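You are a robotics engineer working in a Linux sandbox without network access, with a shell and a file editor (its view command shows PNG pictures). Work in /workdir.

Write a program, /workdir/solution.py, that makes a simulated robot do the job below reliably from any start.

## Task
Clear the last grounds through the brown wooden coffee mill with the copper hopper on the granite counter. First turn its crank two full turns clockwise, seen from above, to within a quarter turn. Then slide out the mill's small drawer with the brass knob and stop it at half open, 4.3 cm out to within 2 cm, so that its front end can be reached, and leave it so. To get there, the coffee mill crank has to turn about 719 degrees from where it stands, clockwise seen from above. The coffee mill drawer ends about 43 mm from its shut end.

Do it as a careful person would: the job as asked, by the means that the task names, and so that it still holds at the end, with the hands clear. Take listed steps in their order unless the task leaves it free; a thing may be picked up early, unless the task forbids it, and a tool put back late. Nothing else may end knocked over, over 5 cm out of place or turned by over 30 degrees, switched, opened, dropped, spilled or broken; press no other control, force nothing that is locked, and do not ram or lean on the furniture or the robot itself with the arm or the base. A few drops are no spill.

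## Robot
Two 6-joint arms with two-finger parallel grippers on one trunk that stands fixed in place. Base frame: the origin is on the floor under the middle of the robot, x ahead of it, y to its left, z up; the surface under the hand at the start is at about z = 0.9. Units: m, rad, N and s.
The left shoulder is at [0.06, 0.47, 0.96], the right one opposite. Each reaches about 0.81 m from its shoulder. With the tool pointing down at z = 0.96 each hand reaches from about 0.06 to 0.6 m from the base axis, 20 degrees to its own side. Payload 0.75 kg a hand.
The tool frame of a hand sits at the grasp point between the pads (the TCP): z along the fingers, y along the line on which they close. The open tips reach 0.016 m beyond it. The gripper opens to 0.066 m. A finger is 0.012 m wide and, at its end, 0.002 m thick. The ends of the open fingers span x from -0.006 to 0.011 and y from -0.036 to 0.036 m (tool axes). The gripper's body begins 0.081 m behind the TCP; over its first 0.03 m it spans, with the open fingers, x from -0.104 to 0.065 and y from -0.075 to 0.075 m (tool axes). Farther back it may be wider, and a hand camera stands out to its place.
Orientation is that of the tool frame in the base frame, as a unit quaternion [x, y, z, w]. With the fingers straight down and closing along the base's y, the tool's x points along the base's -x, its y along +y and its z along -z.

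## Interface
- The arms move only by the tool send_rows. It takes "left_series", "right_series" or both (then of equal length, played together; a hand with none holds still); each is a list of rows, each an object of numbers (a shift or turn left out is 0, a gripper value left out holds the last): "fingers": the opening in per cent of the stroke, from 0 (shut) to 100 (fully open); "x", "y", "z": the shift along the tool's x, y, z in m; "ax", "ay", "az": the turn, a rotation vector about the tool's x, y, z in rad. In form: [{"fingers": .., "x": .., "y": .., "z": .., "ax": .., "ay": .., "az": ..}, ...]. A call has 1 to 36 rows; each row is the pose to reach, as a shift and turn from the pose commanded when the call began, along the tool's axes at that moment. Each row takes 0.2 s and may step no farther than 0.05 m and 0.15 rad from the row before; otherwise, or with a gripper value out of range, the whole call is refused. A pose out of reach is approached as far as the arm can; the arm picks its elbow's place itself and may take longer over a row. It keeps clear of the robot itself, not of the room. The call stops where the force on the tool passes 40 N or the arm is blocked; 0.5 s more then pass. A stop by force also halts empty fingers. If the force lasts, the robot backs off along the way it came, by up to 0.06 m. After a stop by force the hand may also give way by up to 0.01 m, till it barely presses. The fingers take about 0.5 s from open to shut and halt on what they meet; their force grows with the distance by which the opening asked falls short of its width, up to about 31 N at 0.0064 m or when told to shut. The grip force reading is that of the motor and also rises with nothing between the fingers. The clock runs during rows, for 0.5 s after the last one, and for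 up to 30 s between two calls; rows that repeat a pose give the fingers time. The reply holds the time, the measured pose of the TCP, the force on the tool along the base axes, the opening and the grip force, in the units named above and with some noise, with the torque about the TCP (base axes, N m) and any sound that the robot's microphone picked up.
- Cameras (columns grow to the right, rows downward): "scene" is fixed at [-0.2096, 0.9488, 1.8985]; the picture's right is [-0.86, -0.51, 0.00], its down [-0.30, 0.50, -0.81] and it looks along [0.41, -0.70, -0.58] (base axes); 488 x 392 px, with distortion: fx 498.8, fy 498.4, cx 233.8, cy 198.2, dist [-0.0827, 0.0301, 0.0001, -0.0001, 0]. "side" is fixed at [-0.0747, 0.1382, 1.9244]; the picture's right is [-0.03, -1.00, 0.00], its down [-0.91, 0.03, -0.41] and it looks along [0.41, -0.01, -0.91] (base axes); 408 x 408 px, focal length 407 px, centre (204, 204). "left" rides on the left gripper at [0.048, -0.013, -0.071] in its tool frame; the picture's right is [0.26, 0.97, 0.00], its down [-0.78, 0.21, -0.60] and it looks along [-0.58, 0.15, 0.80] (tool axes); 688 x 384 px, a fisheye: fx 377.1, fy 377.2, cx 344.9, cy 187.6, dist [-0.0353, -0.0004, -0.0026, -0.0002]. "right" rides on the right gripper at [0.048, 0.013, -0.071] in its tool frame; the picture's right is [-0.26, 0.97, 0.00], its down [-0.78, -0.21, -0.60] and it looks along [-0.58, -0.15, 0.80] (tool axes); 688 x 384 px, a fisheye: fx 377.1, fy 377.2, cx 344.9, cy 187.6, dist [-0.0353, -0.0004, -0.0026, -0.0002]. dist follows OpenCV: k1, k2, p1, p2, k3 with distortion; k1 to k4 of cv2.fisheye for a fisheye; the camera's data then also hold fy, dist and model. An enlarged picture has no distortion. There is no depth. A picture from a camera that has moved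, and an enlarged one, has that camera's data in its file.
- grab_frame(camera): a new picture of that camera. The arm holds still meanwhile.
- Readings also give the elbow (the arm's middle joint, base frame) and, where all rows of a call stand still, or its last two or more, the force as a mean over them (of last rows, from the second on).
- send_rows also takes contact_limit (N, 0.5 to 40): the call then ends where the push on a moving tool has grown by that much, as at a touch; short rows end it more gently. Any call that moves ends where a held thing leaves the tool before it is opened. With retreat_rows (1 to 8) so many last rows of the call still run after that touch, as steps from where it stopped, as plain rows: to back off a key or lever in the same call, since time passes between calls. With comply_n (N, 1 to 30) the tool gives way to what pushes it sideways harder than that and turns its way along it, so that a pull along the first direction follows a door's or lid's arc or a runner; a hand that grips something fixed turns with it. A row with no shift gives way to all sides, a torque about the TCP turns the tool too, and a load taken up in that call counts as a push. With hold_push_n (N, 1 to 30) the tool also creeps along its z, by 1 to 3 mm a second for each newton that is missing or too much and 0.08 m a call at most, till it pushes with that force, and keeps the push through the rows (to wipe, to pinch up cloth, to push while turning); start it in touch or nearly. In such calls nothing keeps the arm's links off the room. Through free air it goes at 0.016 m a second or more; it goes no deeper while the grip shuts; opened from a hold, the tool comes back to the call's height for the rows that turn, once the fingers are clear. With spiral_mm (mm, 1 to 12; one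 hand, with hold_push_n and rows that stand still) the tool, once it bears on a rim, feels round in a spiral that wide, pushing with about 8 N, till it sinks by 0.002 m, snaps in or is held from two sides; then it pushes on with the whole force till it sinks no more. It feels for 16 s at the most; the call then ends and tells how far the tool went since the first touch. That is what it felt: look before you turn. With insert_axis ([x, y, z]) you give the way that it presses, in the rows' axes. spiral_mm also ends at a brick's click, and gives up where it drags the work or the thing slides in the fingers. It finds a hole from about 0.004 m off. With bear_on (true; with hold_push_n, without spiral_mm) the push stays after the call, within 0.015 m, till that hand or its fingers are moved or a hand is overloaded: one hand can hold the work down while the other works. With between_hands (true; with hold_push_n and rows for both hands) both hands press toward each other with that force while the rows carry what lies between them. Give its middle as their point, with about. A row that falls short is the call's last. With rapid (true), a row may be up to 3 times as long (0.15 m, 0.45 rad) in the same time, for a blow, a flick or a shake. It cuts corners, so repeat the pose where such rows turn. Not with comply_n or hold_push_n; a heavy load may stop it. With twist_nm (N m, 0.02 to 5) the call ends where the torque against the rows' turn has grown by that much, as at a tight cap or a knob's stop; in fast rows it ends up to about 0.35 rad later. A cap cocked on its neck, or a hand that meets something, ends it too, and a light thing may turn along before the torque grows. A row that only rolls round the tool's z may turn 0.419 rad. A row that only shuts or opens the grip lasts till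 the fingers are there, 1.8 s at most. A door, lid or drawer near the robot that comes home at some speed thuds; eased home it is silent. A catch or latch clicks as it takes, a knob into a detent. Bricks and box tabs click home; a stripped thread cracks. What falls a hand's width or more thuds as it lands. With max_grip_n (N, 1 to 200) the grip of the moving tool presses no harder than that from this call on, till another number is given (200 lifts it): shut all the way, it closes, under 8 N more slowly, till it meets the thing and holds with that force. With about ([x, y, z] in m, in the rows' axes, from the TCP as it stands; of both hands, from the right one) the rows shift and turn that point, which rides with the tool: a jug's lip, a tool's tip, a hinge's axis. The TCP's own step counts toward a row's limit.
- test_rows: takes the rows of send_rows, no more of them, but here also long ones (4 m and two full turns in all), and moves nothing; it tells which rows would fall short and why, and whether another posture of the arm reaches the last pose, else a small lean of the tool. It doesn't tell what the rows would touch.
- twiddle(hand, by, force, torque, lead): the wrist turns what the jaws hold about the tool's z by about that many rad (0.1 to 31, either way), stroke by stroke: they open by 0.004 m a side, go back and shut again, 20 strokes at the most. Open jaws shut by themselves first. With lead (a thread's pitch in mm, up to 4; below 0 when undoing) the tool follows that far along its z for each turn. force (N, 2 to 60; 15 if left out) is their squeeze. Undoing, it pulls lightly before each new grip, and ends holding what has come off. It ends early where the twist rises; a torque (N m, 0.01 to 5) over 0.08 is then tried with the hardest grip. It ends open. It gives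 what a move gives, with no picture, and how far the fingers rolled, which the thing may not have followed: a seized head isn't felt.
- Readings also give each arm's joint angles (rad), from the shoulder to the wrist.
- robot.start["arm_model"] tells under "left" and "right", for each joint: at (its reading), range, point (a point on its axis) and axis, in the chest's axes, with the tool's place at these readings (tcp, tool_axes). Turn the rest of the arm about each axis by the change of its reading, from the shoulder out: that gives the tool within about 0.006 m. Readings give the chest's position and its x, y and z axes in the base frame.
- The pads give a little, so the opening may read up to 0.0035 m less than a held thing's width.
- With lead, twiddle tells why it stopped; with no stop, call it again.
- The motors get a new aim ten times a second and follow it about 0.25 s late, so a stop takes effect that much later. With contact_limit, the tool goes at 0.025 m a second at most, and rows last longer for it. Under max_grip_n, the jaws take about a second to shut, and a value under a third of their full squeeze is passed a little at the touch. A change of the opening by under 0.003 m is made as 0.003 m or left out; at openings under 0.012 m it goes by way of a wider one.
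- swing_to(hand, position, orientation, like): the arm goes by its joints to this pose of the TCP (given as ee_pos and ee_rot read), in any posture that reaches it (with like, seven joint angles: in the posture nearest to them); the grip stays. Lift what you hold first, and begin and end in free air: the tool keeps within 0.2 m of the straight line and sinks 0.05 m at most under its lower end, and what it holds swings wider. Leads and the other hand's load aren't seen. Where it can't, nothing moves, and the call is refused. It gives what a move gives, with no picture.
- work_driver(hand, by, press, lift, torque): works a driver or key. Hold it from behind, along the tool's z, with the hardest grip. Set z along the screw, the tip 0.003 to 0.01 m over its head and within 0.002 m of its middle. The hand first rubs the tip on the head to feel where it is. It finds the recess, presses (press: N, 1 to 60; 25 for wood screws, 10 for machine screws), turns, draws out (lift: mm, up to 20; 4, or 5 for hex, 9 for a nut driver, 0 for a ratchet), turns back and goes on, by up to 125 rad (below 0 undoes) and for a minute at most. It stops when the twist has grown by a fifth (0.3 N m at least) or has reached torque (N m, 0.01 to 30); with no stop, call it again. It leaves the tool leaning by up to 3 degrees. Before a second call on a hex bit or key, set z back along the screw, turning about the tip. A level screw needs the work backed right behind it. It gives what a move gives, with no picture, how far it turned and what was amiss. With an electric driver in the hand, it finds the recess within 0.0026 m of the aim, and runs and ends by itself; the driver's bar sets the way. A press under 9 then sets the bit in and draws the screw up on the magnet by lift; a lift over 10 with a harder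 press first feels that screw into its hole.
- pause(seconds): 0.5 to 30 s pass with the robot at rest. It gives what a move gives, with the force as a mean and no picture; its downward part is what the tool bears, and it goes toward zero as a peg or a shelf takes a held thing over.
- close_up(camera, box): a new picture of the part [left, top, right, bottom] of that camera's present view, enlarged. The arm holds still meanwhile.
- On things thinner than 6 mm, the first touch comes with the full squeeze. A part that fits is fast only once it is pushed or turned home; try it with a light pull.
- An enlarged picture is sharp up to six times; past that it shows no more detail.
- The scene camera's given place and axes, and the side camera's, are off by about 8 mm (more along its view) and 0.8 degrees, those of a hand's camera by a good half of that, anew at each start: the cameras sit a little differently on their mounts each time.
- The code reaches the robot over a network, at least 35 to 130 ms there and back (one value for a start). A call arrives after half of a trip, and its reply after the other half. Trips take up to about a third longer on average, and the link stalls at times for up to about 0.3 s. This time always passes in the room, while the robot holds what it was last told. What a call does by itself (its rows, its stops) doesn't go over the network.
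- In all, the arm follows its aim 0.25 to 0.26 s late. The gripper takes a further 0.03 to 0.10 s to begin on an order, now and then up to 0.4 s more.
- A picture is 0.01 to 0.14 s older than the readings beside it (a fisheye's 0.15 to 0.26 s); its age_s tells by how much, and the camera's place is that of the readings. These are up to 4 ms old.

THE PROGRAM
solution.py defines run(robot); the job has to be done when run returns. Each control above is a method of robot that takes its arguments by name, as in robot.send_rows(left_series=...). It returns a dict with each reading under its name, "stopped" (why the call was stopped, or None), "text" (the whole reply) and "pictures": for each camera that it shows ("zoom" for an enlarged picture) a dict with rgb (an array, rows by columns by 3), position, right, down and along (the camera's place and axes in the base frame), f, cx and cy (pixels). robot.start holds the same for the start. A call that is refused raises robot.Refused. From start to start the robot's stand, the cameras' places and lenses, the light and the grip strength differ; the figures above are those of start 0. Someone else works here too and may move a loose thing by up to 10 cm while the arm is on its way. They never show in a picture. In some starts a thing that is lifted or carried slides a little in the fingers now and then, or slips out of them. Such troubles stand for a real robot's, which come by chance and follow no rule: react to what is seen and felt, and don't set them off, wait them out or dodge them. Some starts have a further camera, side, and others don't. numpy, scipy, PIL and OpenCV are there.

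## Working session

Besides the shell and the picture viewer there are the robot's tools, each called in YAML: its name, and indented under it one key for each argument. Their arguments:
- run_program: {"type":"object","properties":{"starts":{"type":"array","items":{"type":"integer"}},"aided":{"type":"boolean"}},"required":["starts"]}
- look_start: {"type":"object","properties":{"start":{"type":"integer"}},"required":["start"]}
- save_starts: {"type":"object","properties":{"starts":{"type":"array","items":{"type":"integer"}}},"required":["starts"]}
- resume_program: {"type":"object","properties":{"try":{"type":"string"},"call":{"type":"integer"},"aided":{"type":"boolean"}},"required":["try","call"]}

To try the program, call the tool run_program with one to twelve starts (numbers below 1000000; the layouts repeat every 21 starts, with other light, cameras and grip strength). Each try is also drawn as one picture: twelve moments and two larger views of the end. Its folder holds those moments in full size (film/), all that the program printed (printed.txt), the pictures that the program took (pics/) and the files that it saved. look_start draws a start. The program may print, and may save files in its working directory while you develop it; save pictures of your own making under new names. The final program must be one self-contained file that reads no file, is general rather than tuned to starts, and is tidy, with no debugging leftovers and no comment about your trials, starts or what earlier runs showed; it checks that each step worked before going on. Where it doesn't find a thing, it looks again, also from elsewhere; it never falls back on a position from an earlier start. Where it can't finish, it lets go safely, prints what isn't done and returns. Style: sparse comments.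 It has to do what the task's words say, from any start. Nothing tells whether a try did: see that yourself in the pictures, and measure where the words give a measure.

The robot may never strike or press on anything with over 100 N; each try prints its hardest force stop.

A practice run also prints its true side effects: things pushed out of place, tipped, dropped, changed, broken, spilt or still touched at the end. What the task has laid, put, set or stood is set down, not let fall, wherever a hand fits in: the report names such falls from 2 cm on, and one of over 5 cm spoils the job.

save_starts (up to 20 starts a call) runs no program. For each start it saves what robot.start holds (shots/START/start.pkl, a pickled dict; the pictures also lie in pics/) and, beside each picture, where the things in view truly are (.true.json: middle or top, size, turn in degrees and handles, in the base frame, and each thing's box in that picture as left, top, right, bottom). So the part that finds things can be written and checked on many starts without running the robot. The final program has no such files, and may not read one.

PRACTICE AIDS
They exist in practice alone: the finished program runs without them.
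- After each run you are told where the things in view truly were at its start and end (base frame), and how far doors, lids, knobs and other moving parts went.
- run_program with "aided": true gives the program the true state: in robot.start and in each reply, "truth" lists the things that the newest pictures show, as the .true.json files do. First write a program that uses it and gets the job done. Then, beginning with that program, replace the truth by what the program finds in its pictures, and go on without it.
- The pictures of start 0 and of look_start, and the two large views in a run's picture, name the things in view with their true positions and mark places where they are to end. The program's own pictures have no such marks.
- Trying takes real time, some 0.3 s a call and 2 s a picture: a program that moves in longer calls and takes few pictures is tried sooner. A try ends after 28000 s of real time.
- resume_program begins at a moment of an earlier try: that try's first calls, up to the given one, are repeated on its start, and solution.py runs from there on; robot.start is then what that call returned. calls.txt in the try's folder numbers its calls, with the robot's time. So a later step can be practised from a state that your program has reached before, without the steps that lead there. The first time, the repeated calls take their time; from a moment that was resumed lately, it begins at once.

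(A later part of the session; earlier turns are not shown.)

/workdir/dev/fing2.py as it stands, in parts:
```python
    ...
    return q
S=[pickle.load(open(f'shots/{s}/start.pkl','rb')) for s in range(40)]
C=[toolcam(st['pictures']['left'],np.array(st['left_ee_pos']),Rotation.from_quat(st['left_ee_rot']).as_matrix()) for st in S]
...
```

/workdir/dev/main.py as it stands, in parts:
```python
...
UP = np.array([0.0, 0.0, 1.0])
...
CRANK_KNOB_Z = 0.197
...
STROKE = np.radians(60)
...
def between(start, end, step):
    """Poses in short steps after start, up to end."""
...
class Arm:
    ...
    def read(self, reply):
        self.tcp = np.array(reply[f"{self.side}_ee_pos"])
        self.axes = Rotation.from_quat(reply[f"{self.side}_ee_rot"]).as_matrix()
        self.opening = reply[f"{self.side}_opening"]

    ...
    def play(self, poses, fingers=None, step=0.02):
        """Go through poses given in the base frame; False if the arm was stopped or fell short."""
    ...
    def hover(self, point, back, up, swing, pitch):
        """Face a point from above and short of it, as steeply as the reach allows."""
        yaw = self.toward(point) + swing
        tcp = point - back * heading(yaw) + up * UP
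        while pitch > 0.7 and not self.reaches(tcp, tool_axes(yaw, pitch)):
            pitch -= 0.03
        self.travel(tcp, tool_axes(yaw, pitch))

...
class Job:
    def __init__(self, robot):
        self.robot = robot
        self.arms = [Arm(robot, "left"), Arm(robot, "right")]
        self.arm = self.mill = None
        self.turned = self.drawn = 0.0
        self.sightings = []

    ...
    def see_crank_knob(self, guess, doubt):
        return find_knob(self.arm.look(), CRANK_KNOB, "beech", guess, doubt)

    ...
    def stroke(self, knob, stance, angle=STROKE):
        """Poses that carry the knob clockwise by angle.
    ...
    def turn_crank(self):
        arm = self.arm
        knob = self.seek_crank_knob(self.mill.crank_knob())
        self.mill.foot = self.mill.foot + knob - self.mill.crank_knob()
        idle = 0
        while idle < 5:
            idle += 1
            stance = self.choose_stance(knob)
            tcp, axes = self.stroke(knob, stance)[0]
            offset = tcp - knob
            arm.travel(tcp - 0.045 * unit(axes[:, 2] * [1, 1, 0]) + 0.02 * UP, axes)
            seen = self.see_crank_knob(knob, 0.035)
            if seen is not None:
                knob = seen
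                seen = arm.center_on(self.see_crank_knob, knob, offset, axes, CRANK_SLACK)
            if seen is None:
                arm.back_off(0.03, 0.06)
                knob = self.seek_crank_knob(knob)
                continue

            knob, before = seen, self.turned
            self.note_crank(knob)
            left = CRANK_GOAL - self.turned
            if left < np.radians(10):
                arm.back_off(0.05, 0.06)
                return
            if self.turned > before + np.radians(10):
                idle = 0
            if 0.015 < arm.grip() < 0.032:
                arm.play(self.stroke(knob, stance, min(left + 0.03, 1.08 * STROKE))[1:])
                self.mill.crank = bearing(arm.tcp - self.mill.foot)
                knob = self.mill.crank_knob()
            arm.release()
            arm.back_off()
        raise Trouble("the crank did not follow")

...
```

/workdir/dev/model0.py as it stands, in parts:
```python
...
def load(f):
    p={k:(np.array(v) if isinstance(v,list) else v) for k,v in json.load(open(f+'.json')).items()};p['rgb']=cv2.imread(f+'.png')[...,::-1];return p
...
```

```bash
cd /workdir && for f in runs/0{08,09,10}*/dbg.txt; do echo -n "${f:5:11} "; grep -E "op 0.01" $f | tail -2 | head -1 | sed 's/ q \[.*\]//;s/.*err/err/'; done; python3 - <<'E'
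s=open('dev/main.py').read()
def rep(a,b):
    global s
    assert s.count(a)==1,(s.count(a),a)
    s=s.replace(a,b)
rep("        self.arm = self.mill = None\n","        self.arm = self.mill = self.first_foot = None\n")
rep("        idle = 0\n        while idle < 5:","        idle, mark = 0, -STROKE\n        while idle < 6:")
rep('''            knob, before = seen, self.turned
''','''            knob = seen
''')
rep('''            if self.turned > before + np.radians(10):
                idle = 0
''','''            if self.turned > mark + np.radians(10):
                idle, mark = 0, self.turned
''')
rep('''                arm.play(self.stroke(knob, stance, min(left + 0.03, 1.08 * STROKE))[1:])
''','''                angle = min(left + 0.03, 1.08 * STROKE * 0.75 ** idle)
                arm.play(self.stroke(knob, stance, angle)[1:])
''')
open('dev/main.py','w').write(s)
E
sed -n '/^# The arm/,$p' dev/main.py; awk 'length>115' dev/main.py; python3 -m pyflakes dev/main.py 2>&1 | head -3
```

```text
008_start19 err [ 9.1  4.8 -4.5] F [10.8, -8.0, 2.9] op 0.0163 719.4 0.0413
008_start25 008_start32 err [ 9.4  3.5 -3.7] F [10.5, -10.7, 3.6] op 0.0151 720.9 0.0429
008_start36 err [5.9 1.  0.5] F [8.0, -7.6, 0.4] op 0.0151 720.6 0.0426
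009_start25 err [12.7  0.4  6.7] F [9.8, -17.2, 2.8] op 0.017 719.4 0.0431
009_start26 err [ 4.7 -0.9 -5.4] F [8.0, -14.0, -0.1] op 0.0149 719.3 0.0437
009_start31 err [-0.8 -7.7 -9.4] F [7.9, -28.1, -0.3] op 0.0163 722.4 0.0448
009_start46 err [18.1  0.6  7.1] F [9.6, -13.4, 5.8] op 0.0172 717.6 0.0415
009_start53 err [ 7.2  1.3 -3.7] F [10.1, -12.8, 1.9] op 0.0151 718.2 0.0435
009_start74 err [ 8.8  3.  -3.7] F [8.3, -10.6, 2.7] op 0.0153 722.6 0.0424
010_start31 err [15.   7.5  6.6] F [6.1, -3.5, 6.7] op 0.0171 709.9 0.0423
010_start44 err [ 6.2  1.1 -1.4] F [5.9, -9.4, 2.6] op 0.017 721.1 0.0429
010_start51 err [6.3 0.4 1.9] F [12.9, -13.3, 0.6] op 0.0171 722.4 0.0434
010_start53 err [ 6.9  2.2 -2.6] F [9.4, -10.4, 2.2] op 0.0171 715.1 0.0429
# The arm

class Arm:
    def __init__(self, robot, side):
        self.robot, self.side = robot, side
        model = robot.start["arm_model"][side]
        shoulder, elbow, wrist = np.array(model["point"])[[1, 3, 5]]
        self.shoulder = robot.start["chest position"] + shoulder @ robot.start["chest axes"]
        self.reach = np.linalg.norm(elbow - shoulder) + np.linalg.norm(wrist - elbow) - 0.018
        self.hand_length = np.linalg.norm(model["tcp"] - wrist)
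        self.camera_offset, self.camera_score = np.zeros(3), 0.3
        self.read(robot.start)
        self.aim, self.aim_axes = self.tcp, self.axes

    def read(self, reply):
        self.tcp = np.array(reply[f"{self.side}_ee_pos"])
        self.axes = Rotation.from_quat(reply[f"{self.side}_ee_rot"]).as_matrix()
        self.opening = reply[f"{self.side}_opening"]

    def toward(self, point):
        return bearing(point - self.shoulder)

    def ahead(self):
        return unit(np.cross(self.aim_axes[:, 1], UP))

    def reaches(self, tcp, axes):
        return np.linalg.norm(tcp - self.hand_length * axes[:, 2] - self.shoulder) < self.reach

    def play(self, poses, fingers=None, step=0.02):
        """Go through poses given in the base frame; False if the arm was stopped or fell short."""
        path = [pose for leg in zip([(self.aim, self.aim_axes)] + poses, poses) for pose in between(*leg, step)]
        for first in range(0, len(path), 36):
            rows = []
            for tcp, axes in path[first:first + 36]:
                turn = Rotation.from_matrix(self.aim_axes.T @ axes).as_rotvec()
                values = np.r_[(tcp - self.aim) @ self.aim_axes, turn].tolist()
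                rows.append(dict(zip(("x", "y", "z", "ax", "ay", "az"), values)))
                if fingers is not None:
                    rows[-1]["fingers"] = fingers
            reply = self.robot.send_rows(**{f"{self.side}_series": rows})
            self.read(reply)
            if reply["stopped"] or "out of reach" in reply["text"]:
                self.aim, self.aim_axes = self.tcp, self.axes
                self.reach -= 0.005  # a stretched arm reads its own friction as force
                return False
            self.aim, self.aim_axes = tcp, axes
        return True

    def move(self, tcp, axes=None, step=0.02):
        return self.play([(tcp, self.aim_axes if axes is None else axes)], step=step)

    def travel(self, tcp, axes):
        for step in (0.02, 0.01, 0.01):
            if self.move(tcp, axes, step) or np.linalg.norm(self.tcp - tcp) < 0.02:
                return
        raise Trouble("the arm was held up on its way")

    def settle(self, tcp, axes, slack):
        """Move there, then aim past it by as much as the soft joints leave the tool behind."""
        free = self.move(tcp, axes, step=0.01) if np.linalg.norm(tcp - self.tcp) > 0.012 else True
        for _ in range(4):
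            miss = tcp - self.tcp
            if not free or np.linalg.norm(miss / slack) < 1 or np.linalg.norm(self.aim + miss - tcp) > 0.02:
                break
            free = self.move(self.aim + miss, axes)

    def grip(self):
        self.play([(self.aim, self.aim_axes)] * 2, fingers=0)
        return self.opening

    def release(self):
        """Take the strain off, so that the hand doesn't spring away, and open."""
        if np.linalg.norm(self.aim - self.tcp) > 0.006:
            self.move(self.tcp, self.axes)
        for _ in range(3):
            self.play([(self.aim, self.aim_axes)], fingers=100)
            if self.opening > 0.06:
                return
        raise Trouble("the fingers did not open")

    def back_off(self, back=0.045, up=0.036):
        """Rise first, since the hand sags as it draws back."""
        poses = [(self.tcp - t * t * back * self.ahead() + t * (2 - t) * up * UP, self.aim_axes)
                 for t in np.linspace(0.2, 1, 5)]
        if not self.play(poses):
            self.travel(*poses[-1])

    def look(self):
        """A picture of the hand camera, its place corrected by where it sees the open fingers."""
        view = self.robot.grab_frame(camera=self.side)["pictures"][self.side]
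        if self.camera_score < 0.7 and self.opening > 0.065:
            offset, score = camera_offset(view, self.tcp, self.axes)
            if score > self.camera_score:
                self.camera_offset, self.camera_score = offset, score
        return dict(view, position=view["position"] + self.axes @ self.camera_offset)

    def hover(self, point, back, up, swing, pitch):
        """Face a point from above and short of it, as steeply as the reach allows."""
        yaw = self.toward(point) + swing
        tcp = point - back * heading(yaw) + up * UP
        while pitch > 0.7 and not self.reaches(tcp, tool_axes(yaw, pitch)):
            pitch -= 0.03
        self.travel(tcp, tool_axes(yaw, pitch))

    def tuck(self):
        """Draw the hand in toward its own shoulder."""
        out = (self.tcp - self.shoulder) * [1, 1, 0]
        if np.linalg.norm(out) > 0.22:
            self.move(self.tcp - out + 0.2 * unit(out))

    def center_on(self, find, knob, offset, axes, slack):
        """Bring the TCP to offset from a knob, looking anew after each move; None if that fails."""
        for _ in range(4):
            self.settle(knob + offset, axes, 0.7 * slack)
            knob = find(knob, 0.016)
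            if knob is None:
                return None
            miss = np.linalg.norm((knob + offset - self.tcp) / slack)
            if miss < 1:
                break
        return knob if miss < 2 else None


# The job

class Job:
    def __init__(self, robot):
        self.robot = robot
        self.arms = [Arm(robot, "left"), Arm(robot, "right")]
        self.arm = self.mill = self.first_foot = None
        self.turned = self.drawn = 0.0
        self.sightings = []

    def nearest_arm(self, point):
        return min(self.arms, key=lambda arm: np.linalg.norm(arm.shoulder - point))

    def survey_by_hand(self, spot, swing):
        """The mill as a hand camera sees it with spot between the fingers, or None."""
        arm = self.nearest_arm(spot)
        aside = heading(arm.toward(spot) + swing - np.copysign(np.pi / 2, arm.shoulder[1]))
        arm.hover(spot + 0.08 * aside, 0.25, 0.29, swing, np.radians(70))
        view = arm.look()
        return max((fit_mill(view, place) for place in likely_spots(view)), key=clarity, default=None)

    def find_mill(self):
        mill = survey(self.robot)
        if clarity(mill) < 0.65:
            for arm in self.arms:
                arm.tuck()
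            mill = max(mill, survey(self.robot), key=clarity)
        for y, swing in ((0.15, 0.35), (0.01, 0.55), (0.4, 0.1)):
            if clarity(mill) < 0.65:
                spot = mill.foot if mill and mill.body_seen > 0.45 else np.array([0.45, y, COUNTER_Z])
                mill = max(mill, self.survey_by_hand(spot, swing), key=clarity)
        if clarity(mill) < 0.45:
            raise Trouble("the coffee mill was not found")
        self.mill, self.arm = mill, self.nearest_arm(mill.foot)
        for arm in self.arms:
            if arm is not self.arm and np.linalg.norm((arm.tcp - mill.foot)[:2]) < 0.42:
                arm.tuck()

    def see_crank_knob(self, guess, doubt):
        return find_knob(self.arm.look(), CRANK_KNOB, "beech", guess, doubt)

    def see_drawer_knob(self, guess, doubt):
        return find_knob(self.arm.look(), spin(DRAWER_KNOB, self.mill.yaw), "brass", guess, doubt)

    def seek_crank_knob(self, guess):
        """Look for the crank's knob from a safe height, from several sides if need be."""
        for swing in (0.3, -0.1, 0.6):
            self.arm.hover(guess, 0.1, 0.085, swing, np.radians(58))
            knob = self.see_crank_knob(guess, 0.07)
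            if knob is not None:
                return knob
        raise Trouble("the crank's knob was not found")

    def note_crank(self, knob):
        """Refit the spindle to all places where the knob was seen, and count the turn so far."""
        self.sightings.append(knob)
        seen = np.array(self.sightings)
        if len(seen) == 1:
            self.first_foot = knob - CRANK_RADIUS * heading(self.mill.crank)
        first = self.first_foot[:2]
        middle = least_squares(lambda c: np.r_[np.linalg.norm(seen[:, :2] - c, axis=1) - CRANK_RADIUS,
                                               0.6 * (c - first)], first, loss="soft_l1", f_scale=0.004).x
        angles = np.unwrap(bearing((seen[:, :2] - middle).T))
        self.mill.foot = np.r_[middle, np.median(seen[:, 2]) - CRANK_KNOB_Z]
        self.mill.crank = angles[-1]
        self.turned = angles[0] - angles[-1]

    def stroke(self, knob, stance, angle=STROKE):
        """Poses that carry the knob clockwise by angle.

        The knob is fast on the crank and would roll out of the pads, so the hand turns along.
        """
        pitch, swing = stance
        poses = []
        for turn in np.linspace(0, angle, int(angle / 0.1) + 2):
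            place = self.mill.foot + spin(knob - self.mill.foot, -turn)
            yaw = self.arm.toward(place) + swing * (1 - 2 * turn / STROKE)
            poses.append((place + 0.002 * heading(yaw) + 0.011 * UP, tool_axes(yaw, pitch)))
        return poses

    def choose_stance(self, knob):
        for stance in STANCES:
            if all(self.arm.reaches(*pose) for pose in self.stroke(knob, stance)):
                break
        return stance

    def turn_crank(self):
        arm = self.arm
        knob = self.seek_crank_knob(self.mill.crank_knob())
        self.mill.foot = self.mill.foot + knob - self.mill.crank_knob()
        idle, mark = 0, -STROKE
        while idle < 6:
            idle += 1
            stance = self.choose_stance(knob)
            tcp, axes = self.stroke(knob, stance)[0]
            offset = tcp - knob
            arm.travel(tcp - 0.045 * unit(axes[:, 2] * [1, 1, 0]) + 0.02 * UP, axes)
            seen = self.see_crank_knob(knob, 0.035)
            if seen is not None:
                knob = seen
                seen = arm.center_on(self.see_crank_knob, knob, offset, axes, CRANK_SLACK)
            if seen is None:
                arm.back_off(0.03, 0.06)
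                knob = self.seek_crank_knob(knob)
                continue

            knob = seen
            self.note_crank(knob)
            left = CRANK_GOAL - self.turned
            if left < np.radians(10):
                arm.back_off(0.05, 0.06)
                return
            if self.turned > mark + np.radians(10):
                idle, mark = 0, self.turned
            if 0.015 < arm.grip() < 0.032:
                angle = min(left + 0.03, 1.08 * STROKE * 0.75 ** idle)
                arm.play(self.stroke(knob, stance, angle)[1:])
                self.mill.crank = bearing(arm.tcp - self.mill.foot)
                knob = self.mill.crank_knob()
            arm.release()
            arm.back_off()
        raise Trouble("the crank did not follow")

    def seek_drawer_knob(self, guess, axes):
        out = heading(self.mill.yaw)
        for back, aside, up in ((0.08, 0, 0.025), (0.1, 0.03, 0.035), (0.06, -0.02, 0.015)):
            self.arm.travel(guess + back * out + aside * axes[:, 1] + up * UP, axes)
            knob = self.see_drawer_knob(guess, 0.04)
            if knob is not None:
                return knob
        raise Trouble("the drawer's knob was not found")

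    def slide(self, distance):
        """Move the held knob along the runner till the readings show that distance."""
        arm, out = self.arm, heading(self.mill.yaw)
        start = arm.tcp
        for _ in range(10):
            left = distance - (arm.tcp - start) @ out
            if abs(left) < 0.002 or abs((arm.aim - arm.tcp) @ out) > 0.06:
                return
            if not arm.move(arm.aim + np.clip(left, -0.02, 0.02) * out, step=0.005) or arm.opening < 0.004:
                return

    def open_drawer(self):
        arm, out = self.arm, heading(self.mill.yaw)
        axes = tool_axes(self.mill.yaw + np.pi, DRAWER_PITCH)
        offset = -axes @ PAD_MIDDLE
        knob, shut = self.mill.drawer_knob(), None
        arm.travel(knob + 0.08 * out + 0.23 * UP, axes)
        for _ in range(5):
            knob = self.seek_drawer_knob(knob, axes)
            arm.settle(knob + offset + 0.03 * out, axes, 1.5 * DRAWER_SLACK)
            seen = self.see_drawer_knob(knob, 0.025)
            if seen is not None:
                seen = arm.center_on(self.see_drawer_knob, seen, offset, axes, DRAWER_SLACK)
            if seen is None:
                continue
            knob = seen
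            shut = knob if shut is None else shut
            self.drawn = (knob - shut) @ out
            if abs(DRAWER_GOAL - self.drawn) > 0.007:
                if 0.005 < arm.grip() < 0.024:
                    start = arm.tcp
                    self.slide(DRAWER_GOAL - self.drawn)
                    knob = knob + (arm.tcp - start) @ out * out
                arm.release()
                seen = self.see_drawer_knob(knob, 0.02)
                if seen is not None:
                    knob = seen
                    self.drawn = (knob - shut) @ out
            arm.back_off()
            if abs(DRAWER_GOAL - self.drawn) <= 0.007:
                return
        raise Trouble("the drawer did not come to half open")

    def clear_hand(self):
        arm = self.arm
        if arm is None:
            return
        if arm.opening < 0.06:
            arm.release()
            arm.back_off()
        arm.back_off(0.01, max(COUNTER_Z + 0.28 - arm.tcp[2], 0.0))


def run(robot):
    job = Job(robot)
    steps = [("find the mill", job.find_mill), ("turn the crank", job.turn_crank),
             ("open the drawer", job.open_drawer)]
    try:
        while steps:
            steps[0][1]()
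            steps.pop(0)
    except (Trouble, robot.Refused) as trouble:
        print(f"Not done: {', '.join(name for name, _ in steps)} ({trouble}).")
    try:
        job.clear_hand()
    except (Trouble, robot.Refused) as trouble:
        print(f"Not done: clear the hand ({trouble}).")
    print(f"Crank turned {np.degrees(job.turned):.0f} degrees, drawer out {1000 * job.drawn:.0f} mm.")
python3.13: No module named pyflakes
```

```bash
cd /workdir && python3 - <<'E'
s=open('dev/main.py').read()
def rep(a,b):
    global s
    assert s.count(a)==1,(s.count(a),a)
    s=s.replace(a,b)
rep('''        for swing in (0.3, -0.1, 0.6):
            self.arm.hover(guess, 0.1, 0.085, swing, np.radians(58))
            knob = self.see_crank_knob(guess, 0.07)
''','''        spindle = self.mill.foot + CRANK_KNOB_Z * UP
        for place, doubt, swing in ((guess, 0.07, 0.3), (guess, 0.07, -0.1),
                                    (spindle, 0.11, 0.6), (spindle, 0.11, -0.1)):
            self.arm.hover(place, 1.45 * doubt, 0.085, swing, np.radians(58))
            knob = self.see_crank_knob(place, doubt)
''')
rep('''        path = [pose for leg in zip([(self.aim, self.aim_axes)] + poses, poses) for pose in between(*leg, step)]
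''','''        legs = zip([(self.aim, self.aim_axes)] + poses, poses)
        path = [pose for start, end in legs for pose in between(start, end, step)]
''')
open('dev/main.py','w').write(s)
import pickle,numpy as np
for side in('left','right'):
    P=np.array([pickle.load(open(f'shots/{s}/start.pkl','rb'))[side+'_ee_pos'] for s in range(40)]);print(side,P.min(0),P.max(0))
rng=np.random.default_rng(1);print([int(21*rng.integers(10,47000)+k) for k in range(21)])
E
cp dev/main.py solution.py; python3 -c "import ast;ast.parse(open('/workdir/solution.py').read())"
```

```text
left [0.2173 0.1316 1.1567] [0.3039 0.6906 1.2033]
right [ 0.2523 -0.4706  1.1571] [ 0.3026 -0.1343  1.2031]
[467145, 505261, 745397, 938115, 34591, 142469, 812286, 936334, 246149, 307911, 857755, 417953, 269778, 816976, 253820, 404013, 635539, 542552, 84816, 27424, 854363]
```

run_program:
  starts: [467145,505261,745397,938115,34591,142469,812286,936334,246149,307911,857755]

```text
start 467145: the program ran to its end; ended at 208 s after 152 calls; force stops 0; side effects: none; picture: runs/011_start467145/film.png
truly, at the start (base frame, m): coffee mill crank middle [0.407, -0.015, 1.089], turned to 1.0 degrees (shut 0.0, open 360.0); coffee mill drawer middle [0.382, 0.06, 0.938], slid to 0.0 (shut 0.0, open 0.085); herb spinner crank middle [0.464, 0.458, 1.053], turned to -0.0 degrees (shut 0.0, open 360.0); herb spinner lid middle [0.472, 0.459, 1.039], turned to -0.0 degrees (shut 0.0, open 100.0); pomegranate press lever middle [0.44, -0.322, 1.25], turned to -0.0 degrees (shut 0.0, open 65.0); herb spinner basket middle [0.472, 0.458, 0.955], turned to -0.0 degrees (shut 0.0, open 360.0); herb spinner middle [0.472, 0.458, 0.965], turned 178.0 degrees; scrubbing brush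 middle [0.377, 0.634, 0.942], turned -92.0 degrees; juice glass middle [0.355, -0.129, 0.943], turned 178.0 degrees; tumble dryer water tank middle [0.342, -0.18, 0.768], slid to 0.0 (shut 0.0, open 0.2)
truly, at the end (base frame, m): coffee mill crank middle [0.409, -0.015, 1.089], turned to 719.8 degrees (shut 0.0, open 360.0); coffee mill drawer middle [0.339, 0.061, 0.938], slid to 0.0433 (shut 0.0, open 0.085); pomegranate press lever middle [0.44, -0.322, 1.25], turned to -0.0 degrees (shut 0.0, open 65.0); juice glass middle [0.355, -0.129, 0.943], turned 178.0 degrees; tumble dryer program dial middle [0.254, -0.361, 0.776], turned to -0.0 degrees (shut 0.0, open 315.0)
truly, parts that move: coffee mill crank turns from 0 (shut) to 360 (open) degrees: 1 at the start, 1 to 719.8 on the way, 719.8 at the end; coffee mill drawer slides from 0 (shut) to 85 (open) mm: 0 at the start, 0 to 43.3 on the way, 43.3 at the end; herb spinner crank turns from 0 (shut) to 360 (open) degrees: -0 at the start, -0 to -0 on the way, -0 at the end; herb spinner lid turns from 0 (shut) to 100 (open) degrees: -0 at the start, -0 to -0 on the way, -0 at the end; pomegranate press lever turns from 0 (shut) to 65 (open) degrees: -0 at the start, -0 to -0 on the way, -0 at the end; herb spinner basket turns from 0 (shut) to 360 (open) degrees: -0 at the start, -0 to -0 on the way, -0 at the end; tumble dryer water tank slides from 0 (shut) to 200 (open) mm: 0 at the start, 0 to 0 on the way, 0 at the end; tumble dryer program dial turns from 0 (shut) to 315 (open) degrees: -0 at the start, -0 to -0 on the way, -0 at the end
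Crank turned 718 degrees, drawer out 44 mm.

start 505261: the program ran to its end; ended at 214 s after 160 calls; force stops 0; side effects: none; picture: runs/011_start505261/film.png
truly, at the start (base frame, m): coffee mill crank middle [0.436, -0.004, 1.089], turned to 1.0 degrees (shut 0.0, open 360.0); coffee mill drawer middle [0.403, 0.068, 0.938], slid to 0.0 (shut 0.0, open 0.085); herb spinner crank middle [0.441, 0.472, 1.053], turned to -0.0 degrees (shut 0.0, open 360.0); herb spinner lid middle [0.449, 0.474, 1.039], turned to -0.0 degrees (shut 0.0, open 100.0); herb spinner basket middle [0.449, 0.473, 0.955], turned to -0.0 degrees (shut 0.0, open 360.0); herb spinner middle [0.449, 0.473, 0.965], turned -175.0 degrees; scrubbing brush middle [0.336, 0.638, 0.942], turned -85.0 degrees; juice glass middle [0.397, -0.123, 0.943], turned -175.0 degrees; pomegranate press lever middle [0.503, -0.305, 1.25], turned to -0.0 degrees (shut 0.0, open 65.0)
truly, at the end (base frame, m): coffee mill crank middle [0.439, -0.004, 1.089], turned to 719.0 degrees (shut 0.0, open 360.0); coffee mill drawer middle [0.36, 0.064, 0.938], slid to 0.0436 (shut 0.0, open 0.085); juice glass middle [0.397, -0.123, 0.943], turned -175.0 degrees; pomegranate press lever middle [0.503, -0.305, 1.25], turned to -0.0 degrees (shut 0.0, open 65.0)
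truly, parts that move: coffee mill crank turns from 0 (shut) to 360 (open) degrees: 1 at the start, 0.9 to 719 on the way, 719 at the end; coffee mill drawer slides from 0 (shut) to 85 (open) mm: 0 at the start, 0 to 43.6 on the way, 43.6 at the end; herb spinner crank turns from 0 (shut) to 360 (open) degrees: -0 at the start, -0 to -0 on the way, -0 at the end; herb spinner lid turns from 0 (shut) to 100 (open) degrees: -0 at the start, -0 to -0 on the way, -0 at the end; herb spinner basket turns from 0 (shut) to 360 (open) degrees: -0 at the start, -0 to -0 on the way, -0 at the end; pomegranate press lever turns from 0 (shut) to 65 (open) degrees: -0 at the start, -0 to -0 on the way, -0 at the end; tumble dryer water tank slides from 0 (shut) to 200 (open) mm: 0 at the start, 0 to 0 on the way, 0 at the end
Crank turned 719 degrees, drawer out 44 mm.

start 745397: the program ran to its end; ended at 205 s after 142 calls; force stops 0; side effects: none; picture: runs/011_start745397/film.png
truly, at the start (base frame, m): coffee mill crank middle [0.424, 0.063, 1.089], turned to 1.0 degrees (shut 0.0, open 360.0); coffee mill drawer middle [0.393, 0.136, 0.938], slid to 0.0 (shut 0.0, open 0.085); herb spinner crank middle [0.445, 0.539, 1.053], turned to -0.0 degrees (shut 0.0, open 360.0); herb spinner lid middle [0.453, 0.54, 1.039], turned to -0.0 degrees (shut 0.0, open 100.0); herb spinner basket middle [0.453, 0.539, 0.955], turned to -0.0 degrees (shut 0.0, open 360.0); herb spinner middle [0.453, 0.539, 0.965], turned -177.0 degrees; green sponge middle [0.346, -0.587, 0.915]; pomegranate press lever middle [0.481, -0.24, 1.25], turned to -0.0 degrees (shut 0.0, open 65.0); scrubbing brush middle [0.345, 0.708, 0.942], turned -87.0 degrees; herb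 qutab middle [0.536, -0.574, 0.911]; qutab plate middle [0.538, -0.608, 0.909], turned -177.0 degrees; herb qutab middle [0.539, -0.641, 0.911]; tumble dryer program dial middle [0.298, -0.294, 0.776], turned to -0.0 degrees (shut 0.0, open 315.0)
truly, at the end (base frame, m): coffee mill crank middle [0.424, 0.063, 1.089], turned to 721.5 degrees (shut 0.0, open 360.0); coffee mill drawer middle [0.35, 0.134, 0.938], slid to 0.043 (shut 0.0, open 0.085); green sponge middle [0.346, -0.587, 0.915]; pomegranate press lever middle [0.481, -0.24, 1.25], turned to -0.0 degrees (shut 0.0, open 65.0); juice glass middle [0.381, -0.055, 0.943], turned -177.0 degrees; herb qutab middle [0.536, -0.574, 0.911]; qutab plate middle [0.538, -0.608, 0.909], turned -177.0 degrees; herb qutab middle [0.539, -0.641, 0.911]
truly, parts that move: coffee mill crank turns from 0 (shut) to 360 (open) degrees: 1 at the start, 1 to 721.5 on the way, 721.5 at the end; coffee mill drawer slides from 0 (shut) to 85 (open) mm: 0 at the start, 0 to 43 on the way, 43 at the end; herb spinner crank turns from 0 (shut) to 360 (open) degrees: -0 at the start, -0 to -0 on the way, -0 at the end; herb spinner lid turns from 0 (shut) to 100 (open) degrees: -0 at the start, -0 to -0 on the way, -0 at the end; herb spinner basket turns from 0 (shut) to 360 (open) degrees: -0 at the start, -0 to -0 on the way, -0 at the end; pomegranate press lever turns from 0 (shut) to 65 (open) degrees: -0 at the start, -0 to -0 on the way, -0 at the end; tumble dryer program dial turns from 0 (shut) to 315 (open) degrees: -0 at the start, -0 to -0 on the way, -0 at the end; tumble dryer water tank slides from 0 (shut) to 200 (open) mm: 0 at the start, 0 to 0 on the way, 0 at the end
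Crank turned 721 degrees, drawer out 44 mm.

start 938115: the program ran to its end; ended at 210 s after 168 calls; force stops 0; side effects: none; picture: runs/011_start938115/film.png
truly, at the start (base frame, m): coffee mill crank middle [0.406, 0.018, 1.089], turned to 1.0 degrees (shut 0.0, open 360.0); coffee mill drawer middle [0.376, 0.092, 0.938], slid to 0.0 (shut 0.0, open 0.085); herb spinner crank middle [0.433, 0.494, 1.053], turned to -0.0 degrees (shut 0.0, open 360.0); herb spinner lid middle [0.441, 0.495, 1.039], turned to -0.0 degrees (shut 0.0, open 100.0); herb spinner basket middle [0.441, 0.494, 0.955], turned to -0.0 degrees (shut 0.0, open 360.0); herb spinner middle [0.441, 0.494, 0.965], turned -178.0 degrees; pomegranate press lever middle [0.458, -0.286, 1.25], turned to -0.0 degrees (shut 0.0, open 65.0); green sponge middle [0.319, -0.631, 0.915]; scrubbing brush middle [0.336, 0.664, 0.942], turned -88.0 degrees; herb qutab middle [0.509, -0.621, 0.911]; qutab plate middle [0.51, -0.654, 0.909], turned -178.0 degrees; herb qutab middle [0.51, -0.688, 0.911]; tumble dryer program dial middle [0.275, -0.337, 0.776], turned to -0.0 degrees (shut 0.0, open 315.0); juice glass middle [0.361, -0.099, 0.943], turned -178.0 degrees
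truly, at the end (base frame, m): coffee mill crank middle [0.405, 0.018, 1.089], turned to 721.5 degrees (shut 0.0, open 360.0); coffee mill drawer middle [0.332, 0.09, 0.938], slid to 0.0445 (shut 0.0, open 0.085); pomegranate press lever middle [0.458, -0.286, 1.25], turned to -0.0 degrees (shut 0.0, open 65.0); green sponge middle [0.319, -0.631, 0.915]; juice glass middle [0.361, -0.099, 0.943], turned -178.0 degrees; herb qutab middle [0.509, -0.621, 0.911]; qutab plate middle [0.51, -0.654, 0.909], turned -178.0 degrees; herb qutab middle [0.51, -0.688, 0.911]; tumble dryer program dial middle [0.275, -0.337, 0.776], turned to -0.0 degrees (shut 0.0, open 315.0)
truly, parts that move: coffee mill crank turns from 0 (shut) to 360 (open) degrees: 1 at the start, 1 to 721.6 on the way, 721.5 at the end; coffee mill drawer slides from 0 (shut) to 85 (open) mm: 0 at the start, 0 to 44.5 on the way, 44.5 at the end; herb spinner crank turns from 0 (shut) to 360 (open) degrees: -0 at the start, -0 to -0 on the way, -0 at the end; herb spinner lid turns from 0 (shut) to 100 (open) degrees: -0 at the start, -0 to -0 on the way, -0 at the end; herb spinner basket turns from 0 (shut) to 360 (open) degrees: -0 at the start, -0 to -0 on the way, -0 at the end; pomegranate press lever turns from 0 (shut) to 65 (open) degrees: -0 at the start, -0 to -0 on the way, -0 at the end; tumble dryer program dial turns from 0 (shut) to 315 (open) degrees: -0 at the start, -0 to -0 on the way, -0 at the end; tumble dryer water tank slides from 0 (shut) to 200 (open) mm: 0 at the start, 0 to 0 on the way, 0 at the end
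Crank turned 720 degrees, drawer out 45 mm.

start 34591: the program ran to its end; ended at 209 s after 161 calls; force stops 1, the hardest at 40 N; side effects: none; picture: runs/011_start34591/film.png
truly, at the start (base frame, m): coffee mill crank middle [0.455, -0.036, 1.089], turned to 1.0 degrees (shut 0.0, open 360.0); coffee mill drawer middle [0.427, 0.038, 0.938], slid to 0.0 (shut 0.0, open 0.085); herb spinner crank middle [0.492, 0.439, 1.053], turned to -0.0 degrees (shut 0.0, open 360.0); herb spinner lid middle [0.5, 0.44, 1.039], turned to -0.0 degrees (shut 0.0, open 100.0); pomegranate press lever middle [0.501, -0.341, 1.25], turned to -0.0 degrees (shut 0.0, open 65.0); scrubbing brush middle [0.398, 0.611, 0.942], turned -89.0 degrees; herb spinner basket middle [0.5, 0.439, 0.955], turned to -0.0 degrees (shut 0.0, open 360.0); herb spinner middle [0.5, 0.439, 0.965], turned -179.0 degrees; green sponge middle [0.355, -0.683, 0.915]; herb qutab middle [0.545, -0.677, 0.911]; juice glass middle [0.408, -0.152, 0.943], turned -179.0 degrees; qutab plate middle [0.545, -0.71, 0.909], turned -179.0 degrees; herb qutab middle [0.546, -0.744, 0.911]
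truly, at the end (base frame, m): coffee mill crank middle [0.457, -0.036, 1.089], turned to 719.8 degrees (shut 0.0, open 360.0); coffee mill drawer middle [0.384, 0.037, 0.938], slid to 0.0426 (shut 0.0, open 0.085); pomegranate press lever middle [0.501, -0.341, 1.25], turned to -0.0 degrees (shut 0.0, open 65.0); green sponge middle [0.355, -0.683, 0.915]; juice glass middle [0.408, -0.152, 0.943], turned -179.0 degrees; herb qutab middle [0.545, -0.677, 0.911]; qutab plate middle [0.545, -0.71, 0.909], turned -179.0 degrees; herb qutab middle [0.546, -0.744, 0.911]
truly, parts that move: coffee mill crank turns from 0 (shut) to 360 (open) degrees: 1 at the start, 1 to 719.8 on the way, 719.8 at the end; coffee mill drawer slides from 0 (shut) to 85 (open) mm: 0 at the start, 0 to 42.6 on the way, 42.6 at the end; herb spinner crank turns from 0 (shut) to 360 (open) degrees: -0 at the start, -0 to -0 on the way, -0 at the end; herb spinner lid turns from 0 (shut) to 100 (open) degrees: -0 at the start, -0 to -0 on the way, -0 at the end; pomegranate press lever turns from 0 (shut) to 65 (open) degrees: -0 at the start, -0 to -0 on the way, -0 at the end; herb spinner basket turns from 0 (shut) to 360 (open) degrees: -0 at the start, -0 to -0 on the way, -0 at the end; tumble dryer water tank slides from 0 (shut) to 200 (open) mm: 0 at the start, 0 to 0 on the way, 0 at the end
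Crank turned 719 degrees, drawer out 42 mm.

start 142469: the program ran to its end; ended at 198 s after 156 calls; force stops 0; side effects: none; picture: runs/011_start142469/film.png
truly, at the start (base frame, m): coffee mill crank middle [0.45, 0.046, 1.089], turned to 1.0 degrees (shut 0.0, open 360.0); coffee mill drawer middle [0.418, 0.119, 0.938], slid to 0.0 (shut 0.0, open 0.085); green sponge middle [0.378, -0.605, 0.915]; pomegranate press lever middle [0.509, -0.257, 1.25], turned to -0.0 degrees (shut 0.0, open 65.0); juice glass middle [0.408, -0.072, 0.943], turned -177.0 degrees; herb qutab middle [0.568, -0.59, 0.911]; qutab plate middle [0.57, -0.624, 0.909], turned -177.0 degrees; herb qutab middle [0.571, -0.657, 0.911]; tumble dryer program dial middle [0.327, -0.312, 0.776], turned to -0.0 degrees (shut 0.0, open 315.0)
truly, at the end (base frame, m): coffee mill crank middle [0.449, 0.046, 1.089], turned to 721.3 degrees (shut 0.0, open 360.0); coffee mill drawer middle [0.375, 0.116, 0.938], slid to 0.0428 (shut 0.0, open 0.085); green sponge middle [0.378, -0.605, 0.915]; pomegranate press lever middle [0.509, -0.257, 1.25], turned to -0.0 degrees (shut 0.0, open 65.0); juice glass middle [0.408, -0.072, 0.943], turned -177.0 degrees; herb qutab middle [0.568, -0.59, 0.911]; qutab plate middle [0.57, -0.624, 0.909], turned -177.0 degrees; herb qutab middle [0.571, -0.657, 0.911]; tumble dryer program dial middle [0.327, -0.312, 0.776], turned to -0.0 degrees (shut 0.0, open 315.0)
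truly, parts that move: coffee mill crank turns from 0 (shut) to 360 (open) degrees: 1 at the start, 1 to 721.3 on the way, 721.3 at the end; coffee mill drawer slides from 0 (shut) to 85 (open) mm: 0 at the start, 0 to 42.8 on the way, 42.8 at the end; pomegranate press lever turns from 0 (shut) to 65 (open) degrees: -0 at the start, -0 to -0 on the way, -0 at the end; tumble dryer program dial turns from 0 (shut) to 315 (open) degrees: -0 at the start, -0 to -0 on the way, -0 at the end; tumble dryer water tank slides from 0 (shut) to 200 (open) mm: 0 at the start, 0 to 0 on the way, 0 at the end; herb spinner crank turns from 0 (shut) to 360 (open) degrees: -0 at the start, -0 to -0 on the way, -0 at the end; herb spinner lid turns from 0 (shut) to 100 (open) degrees: -0 at the start, -0 to -0 on the way, -0 at the end; herb spinner basket turns from 0 (shut) to 360 (open) degrees: -0 at the start, -0 to -0 on the way, -0 at the end
Crank turned 720 degrees, drawer out 44 mm.

start 812286: the program ran to its end; ended at 201 s after 156 calls; force stops 0; side effects: none; picture: runs/011_start812286/film.png
truly, at the start (base frame, m): coffee mill crank middle [0.502, 0.011, 1.089], turned to 1.0 degrees (shut 0.0, open 360.0); coffee mill drawer middle [0.469, 0.082, 0.938], slid to 0.0 (shut 0.0, open 0.085); herb spinner crank middle [0.506, 0.487, 1.053], turned to -0.0 degrees (shut 0.0, open 360.0); herb spinner lid middle [0.515, 0.488, 1.039], turned to -0.0 degrees (shut 0.0, open 100.0); herb spinner middle [0.515, 0.487, 0.965], turned -175.0 degrees; scrubbing brush middle [0.401, 0.652, 0.942], turned -85.0 degrees; green sponge middle [0.446, -0.642, 0.915]; pomegranate press lever middle [0.569, -0.291, 1.25], turned to -0.0 degrees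 (shut 0.0, open 65.0); tumble dryer program dial middle [0.388, -0.351, 0.776], turned to -0.0 degrees (shut 0.0, open 315.0); herb qutab middle [0.636, -0.623, 0.911]
truly, at the end (base frame, m): coffee mill crank middle [0.503, 0.011, 1.089], turned to 720.2 degrees (shut 0.0, open 360.0); coffee mill drawer middle [0.425, 0.079, 0.938], slid to 0.0438 (shut 0.0, open 0.085); juice glass middle [0.463, -0.109, 0.943], turned -175.0 degrees; green sponge middle [0.446, -0.642, 0.915]; pomegranate press lever middle [0.569, -0.291, 1.25], turned to -0.0 degrees (shut 0.0, open 65.0); tumble dryer program dial middle [0.388, -0.351, 0.776], turned to -0.0 degrees (shut 0.0, open 315.0); herb qutab middle [0.636, -0.623, 0.911]
truly, parts that move: coffee mill crank turns from 0 (shut) to 360 (open) degrees: 1 at the start, -0.2 to 720.2 on the way, 720.2 at the end; coffee mill drawer slides from 0 (shut) to 85 (open) mm: 0 at the start, 0 to 43.8 on the way, 43.8 at the end; herb spinner crank turns from 0 (shut) to 360 (open) degrees: -0 at the start, -0 to -0 on the way, -0 at the end; herb spinner lid turns from 0 (shut) to 100 (open) degrees: -0 at the start, -0 to -0 on the way, -0 at the end; pomegranate press lever turns from 0 (shut) to 65 (open) degrees: -0 at the start, -0 to -0 on the way, -0 at the end; tumble dryer program dial turns from 0 (shut) to 315 (open) degrees: -0 at the start, -0 to -0 on the way, -0 at the end; tumble dryer water tank slides from 0 (shut) to 200 (open) mm: 0 at the start, 0 to 0 on the way, 0 at the end; herb spinner basket turns from 0 (shut) to 360 (open) degrees: -0 at the start, -0 to -0 on the way, -0 at the end
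Crank turned 719 degrees, drawer out 46 mm.

start 936334: the program ran to its end; ended at 204 s after 166 calls; force stops 0; side effects: none; picture: runs/011_start936334/film.png
truly, at the start (base frame, m): coffee mill crank middle [0.439, 0.022, 1.089], turned to 1.0 degrees (shut 0.0, open 360.0); coffee mill drawer middle [0.413, 0.097, 0.938], slid to 0.0 (shut 0.0, open 0.085); herb spinner crank middle [0.49, 0.495, 1.053], turned to -0.0 degrees (shut 0.0, open 360.0); herb spinner lid middle [0.499, 0.496, 1.039], turned to -0.0 degrees (shut 0.0, open 100.0); pomegranate press lever middle [0.475, -0.285, 1.25], turned to -0.0 degrees (shut 0.0, open 65.0); herb spinner basket middle [0.499, 0.495, 0.955], turned to -0.0 degrees (shut 0.0, open 360.0); herb spinner middle [0.499, 0.495, 0.965], turned 179.0 degrees; green sponge middle [0.318, -0.622, 0.915]; scrubbing brush middle [0.402, 0.67, 0.942], turned -91.0 degrees; herb qutab middle [0.508, -0.622, 0.911]; qutab plate middle [0.507, -0.655, 0.909], turned 179.0 degrees; herb qutab middle [0.506, -0.689, 0.911]; tumble dryer program dial middle [0.289, -0.326, 0.776], turned to -0.0 degrees (shut 0.0, open 315.0); juice glass middle [0.388, -0.093, 0.943], turned 179.0 degrees
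truly, at the end (base frame, m): coffee mill crank middle [0.444, 0.022, 1.089], turned to 716.7 degrees (shut 0.0, open 360.0); coffee mill drawer middle [0.369, 0.097, 0.938], slid to 0.0435 (shut 0.0, open 0.085); pomegranate press lever middle [0.475, -0.285, 1.25], turned to -0.0 degrees (shut 0.0, open 65.0); green sponge middle [0.318, -0.622, 0.915]; juice glass middle [0.388, -0.093, 0.943], turned 179.0 degrees; herb qutab middle [0.508, -0.622, 0.911]; qutab plate middle [0.507, -0.655, 0.909], turned 179.0 degrees; herb qutab middle [0.506, -0.689, 0.911]; tumble dryer program dial middle [0.289, -0.326, 0.776], turned to -0.0 degrees (shut 0.0, open 315.0)
truly, parts that move: coffee mill crank turns from 0 (shut) to 360 (open) degrees: 1 at the start, 1 to 716.7 on the way, 716.7 at the end; coffee mill drawer slides from 0 (shut) to 85 (open) mm: 0 at the start, 0 to 43.5 on the way, 43.5 at the end; herb spinner crank turns from 0 (shut) to 360 (open) degrees: -0 at the start, -0 to -0 on the way, -0 at the end; herb spinner lid turns from 0 (shut) to 100 (open) degrees: -0 at the start, -0 to -0 on the way, -0 at the end; pomegranate press lever turns from 0 (shut) to 65 (open) degrees: -0 at the start, -0 to -0 on the way, -0 at the end; herb spinner basket turns from 0 (shut) to 360 (open) degrees: -0 at the start, -0 to -0 on the way, -0 at the end; tumble dryer program dial turns from 0 (shut) to 315 (open) degrees: -0 at the start, -0 to -0 on the way, -0 at the end; tumble dryer water tank slides from 0 (shut) to 200 (open) mm: 0 at the start, 0 to 0 on the way, 0 at the end
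Crank turned 717 degrees, drawer out 43 mm.

start 246149: the program ran to its end; ended at 232 s after 188 calls; force stops 1, the hardest at 40 N; side effects: none; picture: runs/011_start246149/film.png
truly, at the start (base frame, m): coffee mill crank middle [0.479, -0.014, 1.089], turned to 1.0 degrees (shut 0.0, open 360.0); coffee mill drawer middle [0.453, 0.061, 0.938], slid to 0.0 (shut 0.0, open 0.085); herb spinner crank middle [0.534, 0.459, 1.053], turned to -0.0 degrees (shut 0.0, open 360.0); herb spinner lid middle [0.542, 0.46, 1.039], turned to -0.0 degrees (shut 0.0, open 100.0); pomegranate press lever middle [0.513, -0.32, 1.25], turned to -0.0 degrees (shut 0.0, open 65.0); green sponge middle [0.353, -0.656, 0.915]; scrubbing brush middle [0.447, 0.635, 0.942], turned -91.0 degrees; herb spinner basket middle [0.542, 0.459, 0.955], turned to -0.0 degrees (shut 0.0, open 360.0); herb spinner middle [0.542, 0.459, 0.965], turned 179.0 degrees; herb qutab middle [0.544, -0.658, 0.911]; tumble dryer program dial middle [0.327, -0.36, 0.776], turned to -0.0 degrees (shut 0.0, open 315.0); qutab plate middle [0.543, -0.691, 0.909], turned 179.0 degrees; herb qutab middle [0.541, -0.725, 0.911]; juice glass middle [0.427, -0.128, 0.943], turned 179.0 degrees
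truly, at the end (base frame, m): coffee mill crank middle [0.481, -0.014, 1.089], turned to 719.2 degrees (shut 0.0, open 360.0); coffee mill drawer middle [0.411, 0.062, 0.938], slid to 0.0421 (shut 0.0, open 0.085); pomegranate press lever middle [0.513, -0.32, 1.25], turned to -0.0 degrees (shut 0.0, open 65.0); green sponge middle [0.353, -0.656, 0.915]; juice glass middle [0.427, -0.128, 0.943], turned 179.0 degrees; herb qutab middle [0.544, -0.658, 0.911]; tumble dryer program dial middle [0.327, -0.36, 0.776], turned to -0.0 degrees (shut 0.0, open 315.0); qutab plate middle [0.543, -0.691, 0.909], turned 179.0 degrees; herb qutab middle [0.541, -0.725, 0.911]
truly, parts that move: coffee mill crank turns from 0 (shut) to 360 (open) degrees: 1 at the start, 1 to 719.2 on the way, 719.2 at the end; coffee mill drawer slides from 0 (shut) to 85 (open) mm: 0 at the start, 0 to 42.1 on the way, 42.1 at the end; herb spinner crank turns from 0 (shut) to 360 (open) degrees: -0 at the start, -0 to -0 on the way, -0 at the end; herb spinner lid turns from 0 (shut) to 100 (open) degrees: -0 at the start, -0 to -0 on the way, -0 at the end; pomegranate press lever turns from 0 (shut) to 65 (open) degrees: -0 at the start, -0 to -0 on the way, -0 at the end; herb spinner basket turns from 0 (shut) to 360 (open) degrees: -0 at the start, -0 to -0 on the way, -0 at the end; tumble dryer program dial turns from 0 (shut) to 315 (open) degrees: -0 at the start, -0 to -0 on the way, -0 at the end; tumble dryer water tank slides from 0 (shut) to 200 (open) mm: 0 at the start, 0 to 0 on the way, 0 at the end
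Crank turned 718 degrees, drawer out 43 mm.

start 307911: the program ran to its end; ended at 210 s after 161 calls; force stops 1, the hardest at 40 N; side effects: none; picture: runs/011_start307911/film.png
truly, at the start (base frame, m): coffee mill crank middle [0.513, 0.033, 1.089], turned to 1.0 degrees (shut 0.0, open 360.0); coffee mill drawer middle [0.492, 0.109, 0.938], slid to 0.0 (shut 0.0, open 0.085); green sponge middle [0.354, -0.602, 0.915]; pomegranate press lever middle [0.531, -0.275, 1.25], turned to -0.0 degrees (shut 0.0, open 65.0); herb qutab middle [0.544, -0.614, 0.911]; qutab plate middle [0.541, -0.647, 0.909], turned 176.0 degrees; herb qutab middle [0.538, -0.681, 0.911]; juice glass middle [0.456, -0.079, 0.943], turned 176.0 degrees; tumble dryer program dial middle [0.343, -0.306, 0.776], turned to -0.0 degrees (shut 0.0, open 315.0)
truly, at the end (base frame, m): coffee mill crank middle [0.512, 0.033, 1.089], turned to 721.9 degrees (shut 0.0, open 360.0); coffee mill drawer middle [0.451, 0.112, 0.938], slid to 0.0411 (shut 0.0, open 0.085); green sponge middle [0.354, -0.602, 0.915]; pomegranate press lever middle [0.531, -0.275, 1.25], turned to -0.0 degrees (shut 0.0, open 65.0); juice glass middle [0.456, -0.079, 0.943], turned 176.0 degrees; herb qutab middle [0.544, -0.614, 0.911]; qutab plate middle [0.541, -0.647, 0.909], turned 176.0 degrees; herb qutab middle [0.538, -0.681, 0.911]; tumble dryer program dial middle [0.343, -0.306, 0.776], turned to -0.0 degrees (shut 0.0, open 315.0)
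truly, parts that move: coffee mill crank turns from 0 (shut) to 360 (open) degrees: 1 at the start, 1 to 721.9 on the way, 721.9 at the end; coffee mill drawer slides from 0 (shut) to 85 (open) mm: 0 at the start, 0 to 41.1 on the way, 41.1 at the end; pomegranate press lever turns from 0 (shut) to 65 (open) degrees: -0 at the start, -0 to -0 on the way, -0 at the end; tumble dryer program dial turns from 0 (shut) to 315 (open) degrees: -0 at the start, -0 to -0 on the way, -0 at the end; tumble dryer water tank slides from 0 (shut) to 200 (open) mm: 0 at the start, 0 to 0 on the way, 0 at the end; herb spinner crank turns from 0 (shut) to 360 (open) degrees: -0 at the start, -0 to -0 on the way, -0 at the end; herb spinner lid turns from 0 (shut) to 100 (open) degrees: -0 at the start, -0 to -0 on the way, -0 at the end; herb spinner basket turns from 0 (shut) to 360 (open) degrees: -0 at the start, -0 to -0 on the way, -0 at the end
Crank turned 721 degrees, drawer out 42 mm.

start 857755: the program ran to its end; ended at 214 s after 186 calls; force stops 0; side effects: none; picture: runs/011_start857755/film.png
truly, at the start (base frame, m): coffee mill crank middle [0.429, -0.021, 1.089], turned to 1.0 degrees (shut 0.0, open 360.0); coffee mill drawer middle [0.399, 0.053, 0.938], slid to 0.0 (shut 0.0, open 0.085); herb spinner crank middle [0.454, 0.455, 1.053], turned to -0.0 degrees (shut 0.0, open 360.0); herb spinner lid middle [0.462, 0.456, 1.039], turned to -0.0 degrees (shut 0.0, open 100.0); pomegranate press lever middle [0.483, -0.324, 1.25], turned to -0.0 degrees (shut 0.0, open 65.0); herb spinner basket middle [0.462, 0.455, 0.955], turned to -0.0 degrees (shut 0.0, open 360.0); herb spinner middle [0.462, 0.455, 0.965], turned -178.0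 degrees; scrubbing brush middle [0.355, 0.625, 0.942], turned -88.0 degrees; green sponge middle [0.346, -0.67, 0.915]; herb qutab middle [0.536, -0.659, 0.911]; juice glass middle [0.385, -0.138, 0.943], turned -178.0 degrees; qutab plate middle [0.537, -0.693, 0.909], turned -178.0 degrees; herb qutab middle [0.538, -0.726, 0.911]
truly, at the end (base frame, m): coffee mill crank middle [0.425, -0.021, 1.089], turned to 724.3 degrees (shut 0.0, open 360.0); coffee mill drawer middle [0.356, 0.051, 0.938], slid to 0.0433 (shut 0.0, open 0.085); pomegranate press lever middle [0.483, -0.324, 1.25], turned to -0.0 degrees (shut 0.0, open 65.0); green sponge middle [0.346, -0.67, 0.915]; juice glass middle [0.385, -0.138, 0.943], turned -178.0 degrees; herb qutab middle [0.536, -0.659, 0.911]; qutab plate middle [0.537, -0.693, 0.909], turned -178.0 degrees; herb qutab middle [0.538, -0.726, 0.911]
truly, parts that move: coffee mill crank turns from 0 (shut) to 360 (open) degrees: 1 at the start, 0.6 to 724.3 on the way, 724.3 at the end; coffee mill drawer slides from 0 (shut) to 85 (open) mm: 0 at the start, 0 to 44 on the way, 43.3 at the end; herb spinner crank turns from 0 (shut) to 360 (open) degrees: -0 at the start, -0 to -0 on the way, -0 at the end; herb spinner lid turns from 0 (shut) to 100 (open) degrees: -0 at the start, -0 to -0 on the way, -0 at the end; pomegranate press lever turns from 0 (shut) to 65 (open) degrees: -0 at the start, -0 to -0 on the way, -0 at the end; herb spinner basket turns from 0 (shut) to 360 (open) degrees: -0 at the start, -0 to -0 on the way, -0 at the end; tumble dryer water tank slides from 0 (shut) to 200 (open) mm: 0 at the start, 0 to 0 on the way, 0 at the end
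Crank turned 722 degrees, drawer out 43 mm.
```

```bash
cd /workdir && for s in 34591 246149 307911; do echo $s; grep -i -n -B2 -A2 "stop" runs/011_start$s/calls.txt | head; done; for d in runs/011_*; do ls $d/pics | grep -c "side.png"; done | tr '\n' ' '; cut -d' ' -f4- runs/011_start246149/calls.txt | sort | uniq -c
```

```text
34591
246149
307911
2 2 2 2 2 2 2 2 2 2 2       2 close_up
     44 grab_frame
    142 send_rows
```

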